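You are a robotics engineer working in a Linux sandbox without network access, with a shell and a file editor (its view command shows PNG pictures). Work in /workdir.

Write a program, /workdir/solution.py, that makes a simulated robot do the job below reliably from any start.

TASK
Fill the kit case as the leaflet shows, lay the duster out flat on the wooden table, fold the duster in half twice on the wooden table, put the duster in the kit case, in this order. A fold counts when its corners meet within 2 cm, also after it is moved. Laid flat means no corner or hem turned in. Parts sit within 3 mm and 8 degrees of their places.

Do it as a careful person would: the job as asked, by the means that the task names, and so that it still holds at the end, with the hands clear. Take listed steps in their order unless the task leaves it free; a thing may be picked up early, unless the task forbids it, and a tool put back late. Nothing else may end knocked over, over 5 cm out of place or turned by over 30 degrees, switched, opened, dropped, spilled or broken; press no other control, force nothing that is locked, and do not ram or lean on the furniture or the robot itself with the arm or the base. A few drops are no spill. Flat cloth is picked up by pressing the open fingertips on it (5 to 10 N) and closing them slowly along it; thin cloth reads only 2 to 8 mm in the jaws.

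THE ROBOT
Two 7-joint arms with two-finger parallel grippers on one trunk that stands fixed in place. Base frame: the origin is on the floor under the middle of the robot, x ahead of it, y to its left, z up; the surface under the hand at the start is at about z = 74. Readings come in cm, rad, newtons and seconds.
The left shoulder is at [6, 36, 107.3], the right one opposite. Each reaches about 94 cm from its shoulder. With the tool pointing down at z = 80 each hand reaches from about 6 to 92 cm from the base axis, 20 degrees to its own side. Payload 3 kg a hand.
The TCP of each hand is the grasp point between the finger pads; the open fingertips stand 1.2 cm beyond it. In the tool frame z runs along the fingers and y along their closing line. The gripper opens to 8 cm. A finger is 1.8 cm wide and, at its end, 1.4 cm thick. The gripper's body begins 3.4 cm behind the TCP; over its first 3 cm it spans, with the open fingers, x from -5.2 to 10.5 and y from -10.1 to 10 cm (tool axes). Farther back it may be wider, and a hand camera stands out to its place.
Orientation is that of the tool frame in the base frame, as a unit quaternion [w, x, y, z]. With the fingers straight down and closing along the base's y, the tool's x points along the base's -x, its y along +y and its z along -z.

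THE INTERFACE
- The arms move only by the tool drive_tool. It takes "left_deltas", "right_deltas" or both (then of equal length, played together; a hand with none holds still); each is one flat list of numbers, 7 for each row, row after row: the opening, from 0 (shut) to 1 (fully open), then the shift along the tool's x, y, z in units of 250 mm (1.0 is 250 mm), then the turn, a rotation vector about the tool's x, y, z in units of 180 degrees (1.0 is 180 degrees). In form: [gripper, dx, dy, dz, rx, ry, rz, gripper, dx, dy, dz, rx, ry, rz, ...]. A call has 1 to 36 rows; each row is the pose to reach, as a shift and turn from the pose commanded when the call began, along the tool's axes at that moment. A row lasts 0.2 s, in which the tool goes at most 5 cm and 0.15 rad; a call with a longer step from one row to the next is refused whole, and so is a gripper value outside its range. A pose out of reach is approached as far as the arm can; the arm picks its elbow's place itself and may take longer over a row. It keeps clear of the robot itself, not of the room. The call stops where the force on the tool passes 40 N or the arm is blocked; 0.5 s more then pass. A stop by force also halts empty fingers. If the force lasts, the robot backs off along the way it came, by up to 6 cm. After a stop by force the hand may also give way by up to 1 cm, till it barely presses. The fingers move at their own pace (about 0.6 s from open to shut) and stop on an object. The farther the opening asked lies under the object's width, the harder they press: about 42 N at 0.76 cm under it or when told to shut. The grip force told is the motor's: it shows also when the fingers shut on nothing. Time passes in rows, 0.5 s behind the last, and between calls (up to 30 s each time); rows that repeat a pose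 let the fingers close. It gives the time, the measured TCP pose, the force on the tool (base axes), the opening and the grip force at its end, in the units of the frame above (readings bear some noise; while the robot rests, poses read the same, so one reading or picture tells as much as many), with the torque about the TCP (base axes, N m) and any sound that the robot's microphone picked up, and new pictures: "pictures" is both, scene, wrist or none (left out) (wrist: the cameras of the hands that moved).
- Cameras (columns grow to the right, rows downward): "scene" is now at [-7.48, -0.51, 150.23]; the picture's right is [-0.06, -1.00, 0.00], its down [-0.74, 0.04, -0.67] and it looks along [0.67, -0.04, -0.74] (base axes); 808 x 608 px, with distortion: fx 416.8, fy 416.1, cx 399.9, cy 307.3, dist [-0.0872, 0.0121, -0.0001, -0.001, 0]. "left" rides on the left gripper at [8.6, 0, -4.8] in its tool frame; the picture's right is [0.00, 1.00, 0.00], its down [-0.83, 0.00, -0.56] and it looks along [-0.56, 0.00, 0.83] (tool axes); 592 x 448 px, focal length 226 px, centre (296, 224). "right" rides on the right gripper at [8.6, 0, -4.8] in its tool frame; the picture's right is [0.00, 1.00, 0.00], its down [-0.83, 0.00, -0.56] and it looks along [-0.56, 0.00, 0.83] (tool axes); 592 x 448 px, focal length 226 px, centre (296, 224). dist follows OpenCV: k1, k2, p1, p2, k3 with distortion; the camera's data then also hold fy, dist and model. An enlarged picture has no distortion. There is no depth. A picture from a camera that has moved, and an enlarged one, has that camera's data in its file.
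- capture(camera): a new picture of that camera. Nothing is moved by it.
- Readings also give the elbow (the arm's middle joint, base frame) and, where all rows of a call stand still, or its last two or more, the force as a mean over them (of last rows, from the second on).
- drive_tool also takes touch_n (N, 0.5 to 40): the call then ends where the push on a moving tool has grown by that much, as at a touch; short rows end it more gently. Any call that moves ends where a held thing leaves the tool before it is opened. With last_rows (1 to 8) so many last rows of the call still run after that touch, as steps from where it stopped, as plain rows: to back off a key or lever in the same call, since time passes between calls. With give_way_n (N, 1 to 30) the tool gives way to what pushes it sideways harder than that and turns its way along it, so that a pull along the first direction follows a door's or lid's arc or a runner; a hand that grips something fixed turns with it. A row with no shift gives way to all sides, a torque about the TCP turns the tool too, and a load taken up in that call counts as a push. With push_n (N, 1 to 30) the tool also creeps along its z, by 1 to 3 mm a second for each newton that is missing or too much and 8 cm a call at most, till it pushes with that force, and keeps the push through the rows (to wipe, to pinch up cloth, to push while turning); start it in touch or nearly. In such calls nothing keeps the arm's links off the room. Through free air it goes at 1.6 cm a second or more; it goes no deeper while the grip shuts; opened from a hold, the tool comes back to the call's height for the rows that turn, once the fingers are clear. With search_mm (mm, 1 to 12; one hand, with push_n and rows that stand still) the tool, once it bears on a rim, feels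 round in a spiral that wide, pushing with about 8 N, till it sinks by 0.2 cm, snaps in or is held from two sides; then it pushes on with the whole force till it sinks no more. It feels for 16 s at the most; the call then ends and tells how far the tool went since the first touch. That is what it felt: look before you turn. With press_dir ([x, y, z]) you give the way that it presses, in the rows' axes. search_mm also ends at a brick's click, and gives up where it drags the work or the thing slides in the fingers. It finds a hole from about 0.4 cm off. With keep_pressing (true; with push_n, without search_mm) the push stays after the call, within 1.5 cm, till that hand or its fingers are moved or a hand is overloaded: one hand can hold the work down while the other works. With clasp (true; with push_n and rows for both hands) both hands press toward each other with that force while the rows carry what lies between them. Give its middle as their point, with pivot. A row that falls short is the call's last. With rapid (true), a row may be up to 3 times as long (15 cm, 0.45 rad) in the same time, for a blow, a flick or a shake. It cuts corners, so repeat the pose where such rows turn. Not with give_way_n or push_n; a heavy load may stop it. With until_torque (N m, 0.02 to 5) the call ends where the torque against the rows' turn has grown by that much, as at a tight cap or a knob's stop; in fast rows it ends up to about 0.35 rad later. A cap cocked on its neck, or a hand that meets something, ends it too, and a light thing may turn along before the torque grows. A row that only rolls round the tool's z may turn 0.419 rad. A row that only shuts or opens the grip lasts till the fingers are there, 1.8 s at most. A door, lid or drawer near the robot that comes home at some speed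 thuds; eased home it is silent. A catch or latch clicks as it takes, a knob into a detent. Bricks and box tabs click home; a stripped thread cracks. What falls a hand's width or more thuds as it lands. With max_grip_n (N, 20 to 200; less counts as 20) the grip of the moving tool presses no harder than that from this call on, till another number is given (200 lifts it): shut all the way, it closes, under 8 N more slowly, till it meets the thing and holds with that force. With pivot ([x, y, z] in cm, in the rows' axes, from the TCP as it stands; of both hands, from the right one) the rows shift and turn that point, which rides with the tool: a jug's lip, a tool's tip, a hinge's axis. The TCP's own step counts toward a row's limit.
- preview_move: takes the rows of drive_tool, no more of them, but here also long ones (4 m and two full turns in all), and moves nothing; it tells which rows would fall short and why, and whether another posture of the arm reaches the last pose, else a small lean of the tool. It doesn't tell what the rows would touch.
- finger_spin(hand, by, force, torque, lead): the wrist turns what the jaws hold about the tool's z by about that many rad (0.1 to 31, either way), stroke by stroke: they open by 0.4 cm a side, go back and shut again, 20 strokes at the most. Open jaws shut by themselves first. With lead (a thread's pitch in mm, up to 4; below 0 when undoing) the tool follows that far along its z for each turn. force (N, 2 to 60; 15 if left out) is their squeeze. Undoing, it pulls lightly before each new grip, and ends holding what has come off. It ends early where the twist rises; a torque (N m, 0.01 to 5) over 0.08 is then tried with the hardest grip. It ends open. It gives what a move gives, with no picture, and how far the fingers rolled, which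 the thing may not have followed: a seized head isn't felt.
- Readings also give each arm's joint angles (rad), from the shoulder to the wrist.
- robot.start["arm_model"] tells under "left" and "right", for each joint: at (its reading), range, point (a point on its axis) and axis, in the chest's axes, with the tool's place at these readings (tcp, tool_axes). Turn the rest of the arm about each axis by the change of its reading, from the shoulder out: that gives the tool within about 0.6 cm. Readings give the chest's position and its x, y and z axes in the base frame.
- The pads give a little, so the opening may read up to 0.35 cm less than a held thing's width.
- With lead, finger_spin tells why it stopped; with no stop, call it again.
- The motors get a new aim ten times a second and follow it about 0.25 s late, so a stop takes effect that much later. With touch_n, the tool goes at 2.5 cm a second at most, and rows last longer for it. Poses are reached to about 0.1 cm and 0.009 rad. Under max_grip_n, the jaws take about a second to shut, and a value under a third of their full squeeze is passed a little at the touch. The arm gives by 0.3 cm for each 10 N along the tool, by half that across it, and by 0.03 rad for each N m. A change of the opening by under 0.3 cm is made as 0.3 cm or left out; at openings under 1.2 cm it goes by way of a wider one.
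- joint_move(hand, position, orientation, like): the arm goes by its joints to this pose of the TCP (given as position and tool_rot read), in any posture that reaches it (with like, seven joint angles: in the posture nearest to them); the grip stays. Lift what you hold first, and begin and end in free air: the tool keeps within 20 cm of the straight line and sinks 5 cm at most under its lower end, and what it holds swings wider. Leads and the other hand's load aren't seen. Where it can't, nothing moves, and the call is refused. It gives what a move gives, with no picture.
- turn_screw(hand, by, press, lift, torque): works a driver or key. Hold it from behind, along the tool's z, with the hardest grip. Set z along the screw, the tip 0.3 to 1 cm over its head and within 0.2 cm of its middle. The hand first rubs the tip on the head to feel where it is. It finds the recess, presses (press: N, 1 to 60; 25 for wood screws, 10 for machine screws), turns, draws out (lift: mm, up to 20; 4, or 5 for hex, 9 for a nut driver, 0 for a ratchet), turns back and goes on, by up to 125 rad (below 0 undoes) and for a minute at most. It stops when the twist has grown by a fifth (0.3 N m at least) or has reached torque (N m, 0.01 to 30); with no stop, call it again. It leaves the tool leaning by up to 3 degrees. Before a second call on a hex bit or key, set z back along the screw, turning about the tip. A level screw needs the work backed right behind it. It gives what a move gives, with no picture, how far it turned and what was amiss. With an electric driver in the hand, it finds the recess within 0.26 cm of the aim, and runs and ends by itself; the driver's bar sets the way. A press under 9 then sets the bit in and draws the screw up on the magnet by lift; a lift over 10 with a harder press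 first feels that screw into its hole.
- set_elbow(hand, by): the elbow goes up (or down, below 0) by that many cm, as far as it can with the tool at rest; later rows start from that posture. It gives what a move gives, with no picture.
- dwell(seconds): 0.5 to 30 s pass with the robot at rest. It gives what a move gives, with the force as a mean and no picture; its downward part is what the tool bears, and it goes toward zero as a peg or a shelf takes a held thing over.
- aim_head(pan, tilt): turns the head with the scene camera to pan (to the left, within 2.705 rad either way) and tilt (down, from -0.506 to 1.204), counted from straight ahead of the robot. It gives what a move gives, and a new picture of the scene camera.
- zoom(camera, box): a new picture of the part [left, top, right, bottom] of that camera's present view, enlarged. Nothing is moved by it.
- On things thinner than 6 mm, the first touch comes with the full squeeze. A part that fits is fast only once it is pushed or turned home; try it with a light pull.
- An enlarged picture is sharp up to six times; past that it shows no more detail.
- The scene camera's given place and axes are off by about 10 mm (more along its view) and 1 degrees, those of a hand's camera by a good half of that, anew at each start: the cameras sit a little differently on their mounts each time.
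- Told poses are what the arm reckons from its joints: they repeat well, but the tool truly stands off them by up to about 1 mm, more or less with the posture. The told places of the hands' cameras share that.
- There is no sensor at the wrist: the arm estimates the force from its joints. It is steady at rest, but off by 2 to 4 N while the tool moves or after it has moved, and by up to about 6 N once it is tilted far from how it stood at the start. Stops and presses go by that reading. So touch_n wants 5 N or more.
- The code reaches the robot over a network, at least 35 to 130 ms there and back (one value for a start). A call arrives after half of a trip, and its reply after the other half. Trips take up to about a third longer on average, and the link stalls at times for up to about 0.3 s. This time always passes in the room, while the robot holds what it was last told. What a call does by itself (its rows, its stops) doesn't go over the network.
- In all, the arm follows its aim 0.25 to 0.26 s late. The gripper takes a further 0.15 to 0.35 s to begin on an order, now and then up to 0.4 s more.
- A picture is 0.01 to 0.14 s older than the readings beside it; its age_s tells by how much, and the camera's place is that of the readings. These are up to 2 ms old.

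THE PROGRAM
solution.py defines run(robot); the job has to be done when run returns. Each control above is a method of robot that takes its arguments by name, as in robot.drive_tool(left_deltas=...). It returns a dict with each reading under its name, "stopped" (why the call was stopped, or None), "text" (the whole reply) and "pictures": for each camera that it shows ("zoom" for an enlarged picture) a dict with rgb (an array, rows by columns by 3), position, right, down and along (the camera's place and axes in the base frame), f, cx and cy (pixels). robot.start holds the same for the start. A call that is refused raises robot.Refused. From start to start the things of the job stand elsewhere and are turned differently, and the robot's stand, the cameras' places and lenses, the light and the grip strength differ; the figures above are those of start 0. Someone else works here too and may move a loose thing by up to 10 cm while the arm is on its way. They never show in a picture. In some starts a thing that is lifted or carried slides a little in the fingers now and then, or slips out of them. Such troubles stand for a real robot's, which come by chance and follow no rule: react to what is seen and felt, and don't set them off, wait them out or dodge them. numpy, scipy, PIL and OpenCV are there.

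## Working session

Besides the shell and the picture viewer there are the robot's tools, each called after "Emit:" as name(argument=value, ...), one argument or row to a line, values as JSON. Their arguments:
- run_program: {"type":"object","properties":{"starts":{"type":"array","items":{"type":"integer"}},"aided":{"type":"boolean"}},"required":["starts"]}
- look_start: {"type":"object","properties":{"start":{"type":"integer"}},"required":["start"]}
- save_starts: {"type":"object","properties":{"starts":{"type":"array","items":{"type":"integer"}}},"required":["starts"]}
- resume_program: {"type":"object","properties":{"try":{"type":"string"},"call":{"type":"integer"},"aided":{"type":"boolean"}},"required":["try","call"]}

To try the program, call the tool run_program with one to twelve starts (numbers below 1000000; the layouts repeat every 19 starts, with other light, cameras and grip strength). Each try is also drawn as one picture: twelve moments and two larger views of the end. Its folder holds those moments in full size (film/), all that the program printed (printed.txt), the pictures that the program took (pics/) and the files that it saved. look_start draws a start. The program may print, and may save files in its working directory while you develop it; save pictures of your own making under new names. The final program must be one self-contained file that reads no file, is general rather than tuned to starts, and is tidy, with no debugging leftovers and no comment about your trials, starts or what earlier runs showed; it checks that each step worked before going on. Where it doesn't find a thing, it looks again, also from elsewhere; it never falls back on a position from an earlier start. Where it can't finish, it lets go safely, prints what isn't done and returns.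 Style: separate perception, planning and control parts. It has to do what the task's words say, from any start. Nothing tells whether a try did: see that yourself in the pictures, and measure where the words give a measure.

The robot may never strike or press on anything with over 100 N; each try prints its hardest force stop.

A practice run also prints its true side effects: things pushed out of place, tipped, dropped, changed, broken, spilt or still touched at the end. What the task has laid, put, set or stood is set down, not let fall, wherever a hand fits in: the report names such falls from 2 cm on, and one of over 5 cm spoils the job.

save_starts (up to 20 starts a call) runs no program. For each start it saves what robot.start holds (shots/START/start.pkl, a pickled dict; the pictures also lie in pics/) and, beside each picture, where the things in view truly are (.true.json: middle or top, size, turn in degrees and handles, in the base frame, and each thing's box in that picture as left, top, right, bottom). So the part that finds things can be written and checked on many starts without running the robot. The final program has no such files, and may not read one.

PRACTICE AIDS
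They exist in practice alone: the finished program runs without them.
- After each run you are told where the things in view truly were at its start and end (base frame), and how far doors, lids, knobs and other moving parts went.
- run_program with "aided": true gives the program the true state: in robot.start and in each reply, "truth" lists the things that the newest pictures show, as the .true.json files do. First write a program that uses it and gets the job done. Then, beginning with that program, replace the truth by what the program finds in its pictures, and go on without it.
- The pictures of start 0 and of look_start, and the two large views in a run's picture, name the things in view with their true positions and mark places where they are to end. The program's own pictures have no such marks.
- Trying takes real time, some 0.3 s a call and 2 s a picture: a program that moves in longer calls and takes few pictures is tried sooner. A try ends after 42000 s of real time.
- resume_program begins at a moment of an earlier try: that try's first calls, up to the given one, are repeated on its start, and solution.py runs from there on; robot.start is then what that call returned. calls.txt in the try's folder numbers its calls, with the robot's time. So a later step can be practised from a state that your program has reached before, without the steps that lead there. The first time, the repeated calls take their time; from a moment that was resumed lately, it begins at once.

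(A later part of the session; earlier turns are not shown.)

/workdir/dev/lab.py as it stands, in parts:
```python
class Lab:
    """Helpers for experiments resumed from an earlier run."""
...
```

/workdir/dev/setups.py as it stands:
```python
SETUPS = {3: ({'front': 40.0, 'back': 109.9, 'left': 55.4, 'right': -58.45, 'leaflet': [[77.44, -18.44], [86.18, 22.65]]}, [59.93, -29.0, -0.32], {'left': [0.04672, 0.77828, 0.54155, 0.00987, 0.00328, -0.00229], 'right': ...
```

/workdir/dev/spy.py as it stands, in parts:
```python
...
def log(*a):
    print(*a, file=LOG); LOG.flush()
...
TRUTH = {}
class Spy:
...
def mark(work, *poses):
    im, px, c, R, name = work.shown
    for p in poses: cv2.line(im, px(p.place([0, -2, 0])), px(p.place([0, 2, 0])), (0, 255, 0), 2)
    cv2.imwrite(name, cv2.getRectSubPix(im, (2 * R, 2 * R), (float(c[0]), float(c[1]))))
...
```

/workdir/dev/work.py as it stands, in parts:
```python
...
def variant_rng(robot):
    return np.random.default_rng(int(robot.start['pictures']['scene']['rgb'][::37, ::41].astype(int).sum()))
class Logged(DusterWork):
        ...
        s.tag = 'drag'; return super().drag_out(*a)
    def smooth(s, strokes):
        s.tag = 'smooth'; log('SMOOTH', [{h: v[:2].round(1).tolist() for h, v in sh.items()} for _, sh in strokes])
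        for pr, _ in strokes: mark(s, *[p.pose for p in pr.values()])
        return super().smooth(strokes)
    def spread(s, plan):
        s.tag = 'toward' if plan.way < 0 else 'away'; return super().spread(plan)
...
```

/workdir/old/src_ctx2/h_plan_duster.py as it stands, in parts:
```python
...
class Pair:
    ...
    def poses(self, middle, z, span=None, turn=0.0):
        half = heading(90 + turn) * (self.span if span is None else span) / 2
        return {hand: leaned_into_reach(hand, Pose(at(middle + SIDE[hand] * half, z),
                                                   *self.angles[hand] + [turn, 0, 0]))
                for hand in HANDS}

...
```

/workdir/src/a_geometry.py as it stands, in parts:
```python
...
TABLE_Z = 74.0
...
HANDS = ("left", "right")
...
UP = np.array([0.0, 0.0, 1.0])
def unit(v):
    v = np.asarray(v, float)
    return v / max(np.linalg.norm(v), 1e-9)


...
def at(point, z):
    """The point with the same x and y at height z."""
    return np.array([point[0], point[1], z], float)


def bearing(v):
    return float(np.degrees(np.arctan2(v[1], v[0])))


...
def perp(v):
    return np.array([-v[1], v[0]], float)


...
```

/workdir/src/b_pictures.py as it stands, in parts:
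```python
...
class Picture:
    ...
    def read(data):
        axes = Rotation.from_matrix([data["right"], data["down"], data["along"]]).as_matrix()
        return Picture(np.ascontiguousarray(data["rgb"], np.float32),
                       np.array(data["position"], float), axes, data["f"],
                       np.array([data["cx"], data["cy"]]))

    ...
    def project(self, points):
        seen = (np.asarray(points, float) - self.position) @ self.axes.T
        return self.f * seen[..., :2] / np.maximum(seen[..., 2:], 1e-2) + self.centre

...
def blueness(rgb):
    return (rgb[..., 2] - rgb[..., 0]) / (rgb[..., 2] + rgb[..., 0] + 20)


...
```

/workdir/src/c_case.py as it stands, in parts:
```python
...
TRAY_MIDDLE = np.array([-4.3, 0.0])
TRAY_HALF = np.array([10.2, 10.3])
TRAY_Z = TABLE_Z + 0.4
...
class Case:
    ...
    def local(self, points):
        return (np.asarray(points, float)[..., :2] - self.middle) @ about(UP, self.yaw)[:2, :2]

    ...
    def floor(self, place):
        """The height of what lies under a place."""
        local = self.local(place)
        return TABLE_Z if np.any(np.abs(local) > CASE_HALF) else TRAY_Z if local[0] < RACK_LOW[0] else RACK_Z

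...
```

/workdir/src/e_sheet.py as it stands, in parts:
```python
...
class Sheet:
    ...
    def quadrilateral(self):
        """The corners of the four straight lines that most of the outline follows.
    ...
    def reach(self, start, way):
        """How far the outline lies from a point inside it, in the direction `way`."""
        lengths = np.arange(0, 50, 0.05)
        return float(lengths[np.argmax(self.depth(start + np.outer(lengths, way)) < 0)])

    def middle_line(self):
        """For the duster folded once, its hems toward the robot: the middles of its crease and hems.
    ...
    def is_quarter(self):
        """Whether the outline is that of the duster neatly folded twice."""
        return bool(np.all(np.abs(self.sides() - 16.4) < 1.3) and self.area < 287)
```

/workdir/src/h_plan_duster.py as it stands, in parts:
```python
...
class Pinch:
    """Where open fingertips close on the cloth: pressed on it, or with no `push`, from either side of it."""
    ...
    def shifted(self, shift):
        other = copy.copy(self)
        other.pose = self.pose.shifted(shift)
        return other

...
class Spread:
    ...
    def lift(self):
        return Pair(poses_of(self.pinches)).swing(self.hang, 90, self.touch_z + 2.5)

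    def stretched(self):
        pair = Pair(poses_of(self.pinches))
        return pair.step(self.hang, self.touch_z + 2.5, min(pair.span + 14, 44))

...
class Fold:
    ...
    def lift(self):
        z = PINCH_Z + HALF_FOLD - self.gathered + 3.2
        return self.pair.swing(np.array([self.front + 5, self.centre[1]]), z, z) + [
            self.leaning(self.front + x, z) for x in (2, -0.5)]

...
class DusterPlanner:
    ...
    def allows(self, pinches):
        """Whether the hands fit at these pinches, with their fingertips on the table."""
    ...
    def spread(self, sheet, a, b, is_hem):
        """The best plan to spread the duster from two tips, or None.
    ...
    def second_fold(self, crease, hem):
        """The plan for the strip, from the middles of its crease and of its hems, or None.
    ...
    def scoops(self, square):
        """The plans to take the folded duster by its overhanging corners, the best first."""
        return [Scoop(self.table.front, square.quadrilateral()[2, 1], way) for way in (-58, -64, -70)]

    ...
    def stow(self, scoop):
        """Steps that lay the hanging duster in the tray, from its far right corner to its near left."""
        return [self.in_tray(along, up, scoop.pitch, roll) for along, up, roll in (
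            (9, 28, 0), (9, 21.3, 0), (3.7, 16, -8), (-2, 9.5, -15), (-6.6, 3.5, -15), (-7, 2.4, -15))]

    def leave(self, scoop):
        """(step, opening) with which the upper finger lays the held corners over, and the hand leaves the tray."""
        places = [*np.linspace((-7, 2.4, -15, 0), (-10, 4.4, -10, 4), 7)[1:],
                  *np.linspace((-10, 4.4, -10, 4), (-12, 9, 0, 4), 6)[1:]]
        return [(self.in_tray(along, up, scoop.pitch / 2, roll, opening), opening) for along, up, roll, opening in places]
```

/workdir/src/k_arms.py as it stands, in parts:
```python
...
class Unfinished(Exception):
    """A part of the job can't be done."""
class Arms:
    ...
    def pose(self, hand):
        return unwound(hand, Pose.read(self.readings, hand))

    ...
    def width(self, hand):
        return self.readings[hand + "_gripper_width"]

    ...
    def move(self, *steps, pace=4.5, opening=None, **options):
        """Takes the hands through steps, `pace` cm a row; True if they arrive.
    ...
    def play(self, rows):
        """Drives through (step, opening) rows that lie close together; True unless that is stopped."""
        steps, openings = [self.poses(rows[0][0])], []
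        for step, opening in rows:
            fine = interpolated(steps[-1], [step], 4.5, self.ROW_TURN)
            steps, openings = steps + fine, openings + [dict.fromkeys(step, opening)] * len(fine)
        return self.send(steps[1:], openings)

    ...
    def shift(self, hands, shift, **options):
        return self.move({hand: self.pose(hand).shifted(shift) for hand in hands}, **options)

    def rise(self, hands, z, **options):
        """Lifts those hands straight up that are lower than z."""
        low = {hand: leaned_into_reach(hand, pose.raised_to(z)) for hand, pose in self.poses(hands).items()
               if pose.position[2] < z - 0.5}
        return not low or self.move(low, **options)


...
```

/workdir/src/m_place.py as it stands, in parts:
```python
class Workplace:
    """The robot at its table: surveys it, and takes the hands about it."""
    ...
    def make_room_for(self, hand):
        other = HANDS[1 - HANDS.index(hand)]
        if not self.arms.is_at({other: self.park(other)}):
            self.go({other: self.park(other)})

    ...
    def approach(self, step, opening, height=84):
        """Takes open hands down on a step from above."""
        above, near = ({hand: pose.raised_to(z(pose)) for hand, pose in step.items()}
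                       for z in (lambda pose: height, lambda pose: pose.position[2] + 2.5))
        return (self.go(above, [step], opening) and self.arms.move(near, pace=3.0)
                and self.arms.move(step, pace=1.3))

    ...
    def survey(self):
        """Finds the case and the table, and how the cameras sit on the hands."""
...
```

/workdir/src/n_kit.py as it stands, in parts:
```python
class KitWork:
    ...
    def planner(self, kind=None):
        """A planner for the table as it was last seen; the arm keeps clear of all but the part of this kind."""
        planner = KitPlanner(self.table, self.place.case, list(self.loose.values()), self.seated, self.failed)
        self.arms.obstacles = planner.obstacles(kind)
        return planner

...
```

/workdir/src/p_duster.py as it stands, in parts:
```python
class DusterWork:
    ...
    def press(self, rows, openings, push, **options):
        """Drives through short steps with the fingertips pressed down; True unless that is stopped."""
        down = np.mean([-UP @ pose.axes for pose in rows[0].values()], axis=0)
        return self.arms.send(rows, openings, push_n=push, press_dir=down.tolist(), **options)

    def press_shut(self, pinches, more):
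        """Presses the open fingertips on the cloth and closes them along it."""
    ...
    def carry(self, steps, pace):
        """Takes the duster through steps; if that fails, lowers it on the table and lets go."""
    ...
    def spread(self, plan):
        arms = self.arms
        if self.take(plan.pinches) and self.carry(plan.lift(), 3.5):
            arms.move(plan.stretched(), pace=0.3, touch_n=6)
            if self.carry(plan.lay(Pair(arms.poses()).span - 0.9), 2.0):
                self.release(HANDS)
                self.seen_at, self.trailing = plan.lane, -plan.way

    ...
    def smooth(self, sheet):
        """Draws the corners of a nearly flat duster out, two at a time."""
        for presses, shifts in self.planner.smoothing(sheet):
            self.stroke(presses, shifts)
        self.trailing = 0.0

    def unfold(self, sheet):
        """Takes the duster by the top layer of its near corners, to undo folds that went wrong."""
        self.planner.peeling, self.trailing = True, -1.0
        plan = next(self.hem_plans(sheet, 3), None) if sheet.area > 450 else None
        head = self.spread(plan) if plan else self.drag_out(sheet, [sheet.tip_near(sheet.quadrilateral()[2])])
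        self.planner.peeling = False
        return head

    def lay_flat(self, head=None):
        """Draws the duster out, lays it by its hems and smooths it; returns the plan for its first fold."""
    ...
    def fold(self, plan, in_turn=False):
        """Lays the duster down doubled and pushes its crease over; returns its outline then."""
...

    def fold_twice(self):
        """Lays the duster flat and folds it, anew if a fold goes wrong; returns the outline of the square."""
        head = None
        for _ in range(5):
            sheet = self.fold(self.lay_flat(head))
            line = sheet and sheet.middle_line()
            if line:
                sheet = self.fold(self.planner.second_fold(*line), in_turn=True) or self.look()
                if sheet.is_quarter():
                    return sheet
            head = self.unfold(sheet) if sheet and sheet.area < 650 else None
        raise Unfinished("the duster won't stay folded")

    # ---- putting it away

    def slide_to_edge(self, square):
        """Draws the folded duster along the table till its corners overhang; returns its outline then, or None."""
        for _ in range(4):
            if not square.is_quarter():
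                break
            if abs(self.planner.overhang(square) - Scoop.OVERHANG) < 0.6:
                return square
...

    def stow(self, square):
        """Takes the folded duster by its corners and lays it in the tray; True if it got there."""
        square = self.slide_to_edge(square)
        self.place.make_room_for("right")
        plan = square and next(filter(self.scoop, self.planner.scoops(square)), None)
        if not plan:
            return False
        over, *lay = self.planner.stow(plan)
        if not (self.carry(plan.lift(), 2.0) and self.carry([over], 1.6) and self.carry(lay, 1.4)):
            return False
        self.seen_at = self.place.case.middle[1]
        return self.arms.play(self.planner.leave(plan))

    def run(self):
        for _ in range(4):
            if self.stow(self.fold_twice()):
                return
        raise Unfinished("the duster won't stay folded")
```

View /workdir/v/a.png

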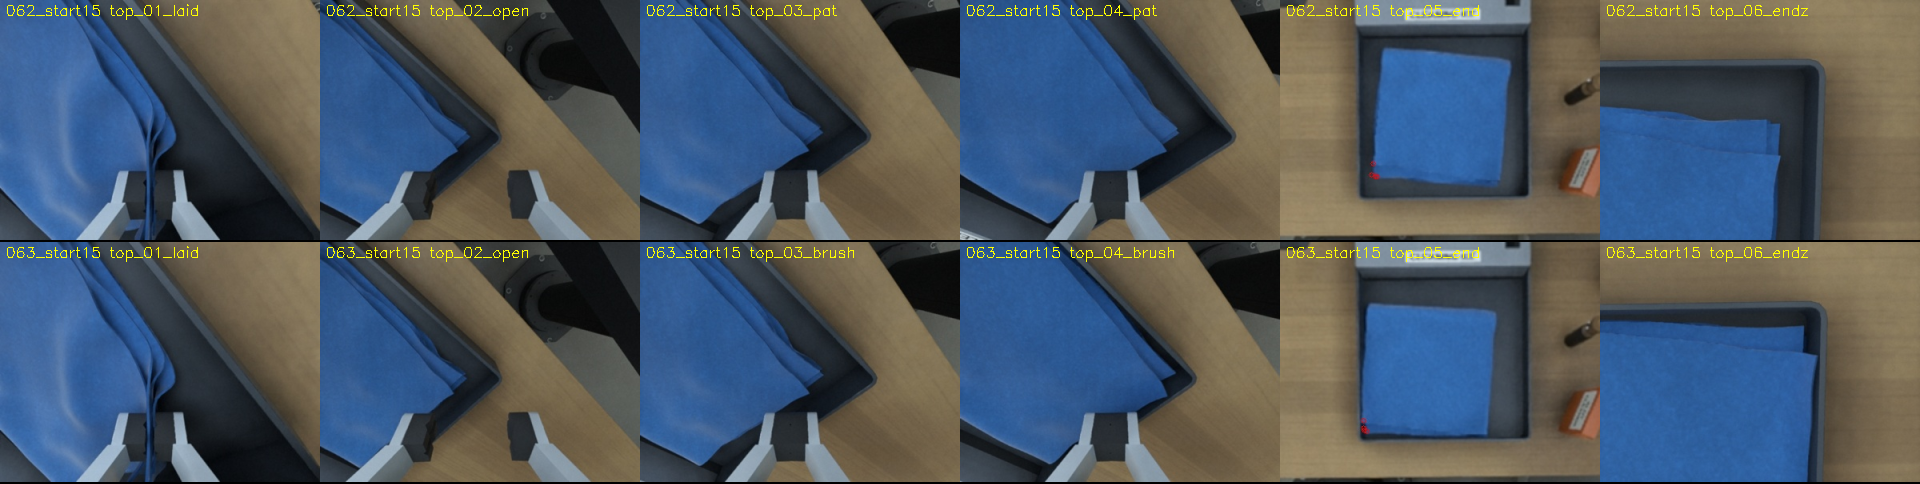

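```bash
cd /workdir && python3 - <<'EOF'
p='src/h_plan_duster.py'; s=open(p).read()
s=s.replace("(9, 28, 0), (9, 21.3, 0), (3.7, 16, -8), (-2, 9.5, -15), (-6.6, 3.5, -15), (-7, 2.4, -15))]","(9, 28, 0), (9, 22, 0), (3, 17, -8), (-3, 10.5, -15), (-6.8, 5, -15), (-7.2, 2.7, -15))]")
s=s.replace("np.linspace((-7, 2.4, -15, 0), (-10, 4.4, -10, 4), 7)[1:]","np.linspace((-7.2, 2.7, -15, 0), (-10, 4.4, -10, 4), 7)[1:]")
s=s.replace('''    def leave(self, scoop):''','''    def is_stowed(self, sheet):
        """Whether this is the outline of the duster lying neatly folded on the tray's floor."""
        inside = np.abs(self.case.local(sheet.outline) - TRAY_MIDDLE) < TRAY_HALF + 0.5
        return bool(inside.all()) and sheet.is_quarter()

    def leave(self, scoop):''')
open(p,'w').write(s)
p='src/p_duster.py'; s=open(p).read()
a=s.index("    def fold_twice(self):"); b=s.index("    # ---- putting it away")
s=s[:a]+s[b:]
a=s.index("    def stow(self, square):")
s=s[:a]+'''    def stow(self, square):
        """Takes the folded duster by its corners and lays it in the tray; returns its outline then."""
        square = self.slide_to_edge(square)
        self.place.make_room_for("right")
        plan = square and next(filter(self.scoop, self.planner.scoops(square)), None)
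        if plan:
            over, *lay = self.planner.stow(plan)
            if self.carry(plan.lift() + [over], 2.0) and self.carry(lay, 1.4):
                self.arms.play(self.planner.leave(plan))
                self.seen_at = self.place.case.middle[1]
                return self.look(TRAY_Z + 0.4)
        return self.look()

    def run(self):
        """Goes through the steps, and begins anew from the flat duster where one of them goes wrong."""
        head = None
        for _ in range(8):
            sheet = self.fold(self.lay_flat(head))
            line = sheet and sheet.middle_line()
            if line:
                sheet = self.fold(self.planner.second_fold(*line), in_turn=True) or self.look()
                if sheet.is_quarter():
                    sheet = self.stow(sheet)
                    if self.planner.is_stowed(sheet):
                        return
            head = self.unfold(sheet) if sheet and sheet.area < 650 else None
        raise Unfinished("the duster won't stay folded")
'''
# a hem with two crisp corners is stretched to its known length only
s=s.replace('''            arms.move(plan.stretched(), pace=0.3, touch_n=6)
''','''            arms.move(plan.stretched(), pace=0.3, touch_n=6)
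''')
open(p,'w').write(s)
p='dev/work.py'; s=open(p).read()
a=s.index("    def smooth(s, strokes):"); b=s.index("    def spread(s, plan):")
s=s[:a]+'''    def smooth(s, sheet):
        s.tag = 'smooth'; log('SMOOTH'); return super().smooth(sheet)
    def stroke(s, presses, shifts):
        mark(s, *[p.pose for p in presses.values()]); return super().stroke(presses, shifts)
'''+s[b:]
open(p,'w').write(s)
EOF
cat > dev/d4.py <<'EOF'
class Trial(Logged):
    limit = 560
    def look(s, z=TABLE_Z + 0.2):
        if s.limit and s.arms.readings['time'] > s.limit and not s.tag.startswith('fold'): raise Unfinished('time')
        return super().look(z)
    def truth(s):
        s.arms.robot.capture(camera='scene'); return np.array(TRUTH['duster']['own_corners'])
    def boundary(s, hand, site, out, opening):
        """how far beyond `site` the cloth ends, beside each fingertip and between them"""
        pic = s.eyes.look(hand); res = []
        for aside in (-opening / 2 - .7, 0, opening / 2 + .7):
            d = np.arange(4.5, -2.5, -.05); pts = np.c_[site + perp(out) * aside + np.outer(d, out), np.full(len(d), 74.3)]
            blue = blueness(pic.sample(pic.project(pts)[None]))[0] > 0.15
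            res.append(float(d[blue.argmax()]) if blue.any() else np.nan)
        return np.array(res)
    def sample(s, k, sheet, rng):
        arms, P = s.arms, s.planner
        corners = sheet.quadrilateral(); crease, hem = corners[:2].mean(0), corners[2:].mean(0); inward = unit(crease - hem)
        off = perp(inward) * (0, 4.16, -4.16)[k % 3]; crease = crease + off; hem = hem + off
        hem = hem + inward * 4 - inward * min(sheet.reach(hem + inward * 4 + perp(inward) * a, -inward) for a in (-4.6, 4.6))
        for _ in range(30):
            ch = lambda v: float(rng.choice(v))
            H = dict(lean=ch((10, 20, 28)), edge=ch((0.4, 0.85, 1.6)), opening=ch((5.6, 6.8, 8)), push=ch((5, 9, 15)))
            C = dict(lean=ch((0, 10, 18, 26)), opening=ch((4.5, 5.6, 6.8, 8)), push=ch((5, 9, 15)))
            C['edge'] = ch((-0.9, -0.4, 0.3, 1.2)) if C['lean'] == 0 else ch((0.15, 0.7, 1.4, 2.5))
            ins = lambda V: V['edge'] + 0.9 * np.cos(np.radians(V['lean']))
            pinches = {'left': Pinch(hem + inward * ins(H), bearing(inward), -H['lean'], H['opening'], H['push']),
                       'right': Pinch(crease - inward * ins(C), bearing(-inward), -C['lean'], C['opening'], C['push'])}
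            if P.allows(pinches): break
        else: return False
        start = {h: p.pose.shifted(UP * (0.55 if h == 'left' else 3.0)) for h, p in pinches.items()}
        if not s.place.approach(start, {h: p.opening for h, p in pinches.items()}): log('NOAPPROACH'); return True
        c0 = np.array(TRUTH['duster']['own_corners'])
        s.press_shut({'left': pinches['left']}, 0); wl = arms.width('left')
        b = s.boundary('right', crease, inward, C['opening']); c1 = s.truth()
        fix = np.clip(np.nan_to_num(np.nanmean(b[[0, 2]])), -1.5, 1.5); pinches['right'] = pinches['right'].shifted(at(inward * fix, 0))
        arms.move({'right': pinches['right'].pose.shifted(UP * 0.55)}, pace=1.3)
        s.press_shut({'right': pinches['right']}, 0); wr = arms.width('right')
        arms.shift(HANDS, UP * 0.6, max_grip_n=200)
        for h in HANDS:
            pic = arms.robot.zoom(camera=h, box=[196, 215, 396, 365])['pictures']['zoom']
            cv2.imwrite(f'pin_{k:02d}_{h[0]}.jpg', cv2.resize(np.ascontiguousarray(pic['rgb'][..., ::-1]), (240, 180), interpolation=cv2.INTER_AREA))
        u = at(perp(inward), 0); side = np.sign((c0 - c0.mean(0)) @ u); low = np.array([c0[i, 2] <= c0[side == side[i], 2].min() for i in range(4)])
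        gather = -((c1 - c0) @ u) * side
        log('SAMPLE', dict(k=k, H=H, C=C, wl=wl, wr=wr, wl2=arms.width('left'), wr2=arms.width('right'), b=b.round(2).tolist(), gather=gather.round(1).tolist(), side=side.tolist(), layer=s.layer, stopped=bool(arms.stopped)))
        now = arms.poses(); shares = (0, 0, 0, 0, .2, .4, .6, .8, 1, 1.06)
        s.press([{h: p.shifted(p.axes[:, 1] * .03 * (j % 2)) for h, p in now.items()} for j in range(len(shares))], [{h: p.opening * v for h, p in pinches.items()} for v in shares], 8.0)
        arms.rise(HANDS, 80, pace=2.0)
        return True
    def run(s):
        rng = variant_rng(s.arms.robot); head = None
        while True:
            plan = s.lay_flat(head); c = np.array(TRUTH['duster']['own_corners']); s.layer = ['F' if p[0] > c[:, 0].mean() else 'N' for p in c]
            sheet = s.fold(plan)
            if sheet and sheet.middle_line(): break
            head = s.unfold(sheet) if sheet and sheet.area < 650 else None
        for k in range(40):
            if s.arms.readings['time'] > 720 or sheet.area < 490 or not s.sample(k, sheet, rng): break
            s.tag = 'foldp'; sheet = s.look()
def run(robot):
    robot = Spy(robot)
    try:
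        place = Workplace(robot); place.survey(); log('SURVEY', robot.time); Trial(place).run(); print('done')
    except Unfinished as e: print('unfinished', e)
    except Exception: log(traceback.format_exc()); print('crashed')
EOF
sed -n 60,120p src/b_pictures.py; cat > dev/d4lab.py <<'EOF'
SETUP = SETUPS[3]
def run(robot):
    lab = Lab(robot, *SETUP)
    try:
        t = Trial(lab.place); t.limit = 0; t.layer = 'x'; t.tag = 'foldp'; t.seen_at = 5; rng = np.random.default_rng(1); sheet = t.look()
        for k in range(2):
            t.sample(k, sheet, rng); sheet = t.look()
    except Exception: log(traceback.format_exc()); print('crashed')
EOF
dev/build.sh dev/setups.py dev/lab.py dev/work.py dev/d4.py dev/d4lab.py
```

```text
        where = np.float32(pixels - 0.5)
        return cv2.remap(self.rgb if image is None else image, where[..., 0], where[..., 1],
                         cv2.INTER_LINEAR)

    def box_round(self, points, margin=6):
        pixels = self.project(points)
        low = np.clip(pixels.min(0) - margin, 0, self.size - 16)
        high = np.clip(pixels.max(0) + margin, low + 16, self.size)
        return [int(v) for v in (*low, *high)]


class Plan:
    """A level plane as seen from straight above: rows run along x, columns along y."""

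    def __init__(self, picture, low, high, z, cell):
        self.low, self.cell = np.array(low, float), cell
        x, y = np.meshgrid(np.arange(low[0], high[0], cell), np.arange(low[1], high[1], cell),
                           indexing="ij")
        self.places = np.stack([x, y], -1)
        pixels = picture.project(np.stack([x, y, np.full_like(x, z)], -1))
        self.seen = picture.shows(pixels)
        self.rgb = picture.sample(pixels)


def trace_edges(picture, image, points, normals, reach, signed=True):
    """Finds a model's edges in `image`, within `reach` cm along their normals.

    With `signed`, only steps that rise along the normal count. Returns for each point the
    pixel of the edge, the direction across it, the pixels per cm and the step's strength.
    """
    start = picture.project(points)
    along = (picture.project(points + normals * 0.01) - start) / 0.01
    scale = np.linalg.norm(along, axis=1)
    offsets = np.linspace(-reach, reach, 41)
    pixels = start[:, None] + along[:, None] * offsets[None, :, None]
    profile = picture.sample(pixels, image).reshape(len(points), len(offsets), -1)
    blur = np.clip(0.7 / (np.median(scale) * (offsets[1] - offsets[0])), 0.7, 6)
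    slope = ndimage.gaussian_filter1d(profile, blur, axis=1, order=1, mode="nearest") * blur
    slope = np.maximum(slope[..., 0], 0) if signed else np.linalg.norm(slope, axis=2)
    best = np.argmax(slope * (1 - 0.4 * (offsets / reach) ** 2), axis=1).clip(1, len(offsets) - 2)
    before, peak, after = (slope[np.arange(len(points)), best + k] for k in (-1, 0, 1))
    between = np.clip(0.5 * (after - before) / np.maximum(2 * peak - before - after, 1e-6), -1, 1)
    found = offsets[best] + between * (offsets[1] - offsets[0])
    strength = peak * picture.shows(pixels).all(1) * (np.abs(found) < 0.9 * reach)
    return start + along * found[:, None], along / scale[:, None], scale, strength


def brightness(rgb):
    return rgb.mean(-1)


def blueness(rgb):
    return (rgb[..., 2] - rgb[..., 0]) / (rgb[..., 2] + rgb[..., 0] + 20)


def largest_patch(mask, weight=None):
    labels, count = ndimage.label(mask)
    if count == 0:
        return mask
    sizes = ndimage.sum(mask if weight is None else weight, labels, np.arange(1, count + 1))
    return labels == 1 + np.argmax(sizes)
2592 solution.py
```

```bash
cd /workdir && ls && ls dev | tr '\n' ' ' && wc -l src/*.py && cat dev/d4.py && cat dev/d4lab.py
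```

```text
__pycache__
dev
old
pics
runs
shots
solution.py
src
start0
v
base.py brief.py build.sh c1.py c10.py c11.py c12.py c13.py c14.py c15.py c16.py c17.py c18.py c19.py c2.py c20.py c21.py c22.py c23.py c24.py c3.py c4.py c5.py c6.py c7.py c8.py c9.py cam.py counter crop.py d1.py d2.py d4.py d4lab.py e1.py e2.py e3.py e4.py e5.py e6.py f1.py f2.py f3.py find_held.py g1.py k1.py k2.py k3.py kit.py kitdata.py lab.py last.sh layouts.pkl mont.py mounts.pkl p1.py pick.py pinchstat.py r.py r1.py r2.py r3.py r4.py r5.py r6.py r7.py resume.py s1.py scenes.py setups.py shots.py signed.py spy.py t_bias.py t_cal.py t_corner.py t_f2.py t_fold1.py t_fold2.py t_folds.py t_k1.py t_k10.py t_k11.py t_k12.py t_k2.py t_k3.py t_k4.py t_k5.py t_k6.py t_k7.py t_k8.py t_k9.py t_kit.py t_layout.py t_lays.py t_lie.py t_none.py t_off.py t_p0.py t_p1.py t_p2.py t_pairs.py t_plan.py t_plat.py t_prof.py t_q6.py t_replay.py t_scoop.py t_sheet.py t_sill.py t_smooth.py t_spread.py t_tab2.py t_tab3.py t_table.py t_table0.py t_tray.py t_wall.py t_why.py tops.py work.py x_cloth.py    110 src/a_geometry.py
   120 src/b_pictures.py
   171 src/c_case.py
    83 src/d_table.py
   145 src/e_sheet.py
   193 src/f_parts.py
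   204 src/g_room.py
   421 src/h_plan_duster.py
   149 src/i_plan_kit.py
   160 src/k_arms.py
   127 src/m_place.py
   193 src/n_kit.py
   297 src/p_duster.py
  2373 total
class Trial(Logged):
    limit = 560
    def look(s, z=TABLE_Z + 0.2):
        if s.limit and s.arms.readings['time'] > s.limit and not s.tag.startswith('fold'): raise Unfinished('time')
        return super().look(z)
    def truth(s):
        s.arms.robot.capture(camera='scene'); return np.array(TRUTH['duster']['own_corners'])
    def boundary(s, hand, site, out, opening):
        """how far beyond `site` the cloth ends, beside each fingertip and between them"""
        pic = s.eyes.look(hand); res = []
        for aside in (-opening / 2 - .7, 0, opening / 2 + .7):
            d = np.arange(4.5, -2.5, -.05); pts = np.c_[site + perp(out) * aside + np.outer(d, out), np.full(len(d), 74.3)]
            blue = blueness(pic.sample(pic.project(pts)[None]))[0] > 0.15
            res.append(float(d[blue.argmax()]) if blue.any() else np.nan)
        return np.array(res)
    def sample(s, k, sheet, rng):
        arms, P = s.arms, s.planner
        corners = sheet.quadrilateral(); crease, hem = corners[:2].mean(0), corners[2:].mean(0); inward = unit(crease - hem)
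        off = perp(inward) * (0, 4.16, -4.16)[k % 3]; crease = crease + off; hem = hem + off
        hem = hem + inward * 4 - inward * min(sheet.reach(hem + inward * 4 + perp(inward) * a, -inward) for a in (-4.6, 4.6))
        for _ in range(30):
            ch = lambda v: float(rng.choice(v))
            H = dict(lean=ch((10, 20, 28)), edge=ch((0.4, 0.85, 1.6)), opening=ch((5.6, 6.8, 8)), push=ch((5, 9, 15)))
            C = dict(lean=ch((0, 10, 18, 26)), opening=ch((4.5, 5.6, 6.8, 8)), push=ch((5, 9, 15)))
            C['edge'] = ch((-0.9, -0.4, 0.3, 1.2)) if C['lean'] == 0 else ch((0.15, 0.7, 1.4, 2.5))
            ins = lambda V: V['edge'] + 0.9 * np.cos(np.radians(V['lean']))
            pinches = {'left': Pinch(hem + inward * ins(H), bearing(inward), -H['lean'], H['opening'], H['push']),
                       'right': Pinch(crease - inward * ins(C), bearing(-inward), -C['lean'], C['opening'], C['push'])}
            if P.allows(pinches): break
        else: return False
        start = {h: p.pose.shifted(UP * (0.55 if h == 'left' else 3.0)) for h, p in pinches.items()}
        if not s.place.approach(start, {h: p.opening for h, p in pinches.items()}): log('NOAPPROACH'); return True
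        c0 = np.array(TRUTH['duster']['own_corners'])
        s.press_shut({'left': pinches['left']}, 0); wl = arms.width('left')
        b = s.boundary('right', crease, inward, C['opening']); c1 = s.truth()
        fix = np.clip(np.nan_to_num(np.nanmean(b[[0, 2]])), -1.5, 1.5); pinches['right'] = pinches['right'].shifted(at(inward * fix, 0))
        arms.move({'right': pinches['right'].pose.shifted(UP * 0.55)}, pace=1.3)
        s.press_shut({'right': pinches['right']}, 0); wr = arms.width('right')
        arms.shift(HANDS, UP * 0.6, max_grip_n=200)
        for h in HANDS:
            pic = arms.robot.zoom(camera=h, box=[196, 215, 396, 365])['pictures']['zoom']
            cv2.imwrite(f'pin_{k:02d}_{h[0]}.jpg', cv2.resize(np.ascontiguousarray(pic['rgb'][..., ::-1]), (240, 180), interpolation=cv2.INTER_AREA))
        u = at(perp(inward), 0); side = np.sign((c0 - c0.mean(0)) @ u); low = np.array([c0[i, 2] <= c0[side == side[i], 2].min() for i in range(4)])
        gather = -((c1 - c0) @ u) * side
        log('SAMPLE', dict(k=k, H=H, C=C, wl=wl, wr=wr, wl2=arms.width('left'), wr2=arms.width('right'), b=b.round(2).tolist(), gather=gather.round(1).tolist(), side=side.tolist(), layer=s.layer, stopped=bool(arms.stopped)))
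        now = arms.poses(); shares = (0, 0, 0, 0, .2, .4, .6, .8, 1, 1.06)
        s.press([{h: p.shifted(p.axes[:, 1] * .03 * (j % 2)) for h, p in now.items()} for j in range(len(shares))], [{h: p.opening * v for h, p in pinches.items()} for v in shares], 8.0)
        arms.rise(HANDS, 80, pace=2.0)
        return True
    def run(s):
        rng = variant_rng(s.arms.robot); head = None
        while True:
            plan = s.lay_flat(head); c = np.array(TRUTH['duster']['own_corners']); s.layer = ['F' if p[0] > c[:, 0].mean() else 'N' for p in c]
            sheet = s.fold(plan)
            if sheet and sheet.middle_line(): break
            head = s.unfold(sheet) if sheet and sheet.area < 650 else None
        for k in range(40):
            if s.arms.readings['time'] > 720 or sheet.area < 490 or not s.sample(k, sheet, rng): break
            s.tag = 'foldp'; sheet = s.look()
def run(robot):
    robot = Spy(robot)
    try:
        place = Workplace(robot); place.survey(); log('SURVEY', robot.time); Trial(place).run(); print('done')
    except Unfinished as e: print('unfinished', e)
    except Exception: log(traceback.format_exc()); print('crashed')
SETUP = SETUPS[3]
def run(robot):
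    lab = Lab(robot, *SETUP)
    try:
        t = Trial(lab.place); t.limit = 0; t.layer = 'x'; t.tag = 'foldp'; t.seen_at = 5; rng = np.random.default_rng(1); sheet = t.look()
        for k in range(2):
            t.sample(k, sheet, rng); sheet = t.look()
    except Exception: log(traceback.format_exc()); print('crashed')
```

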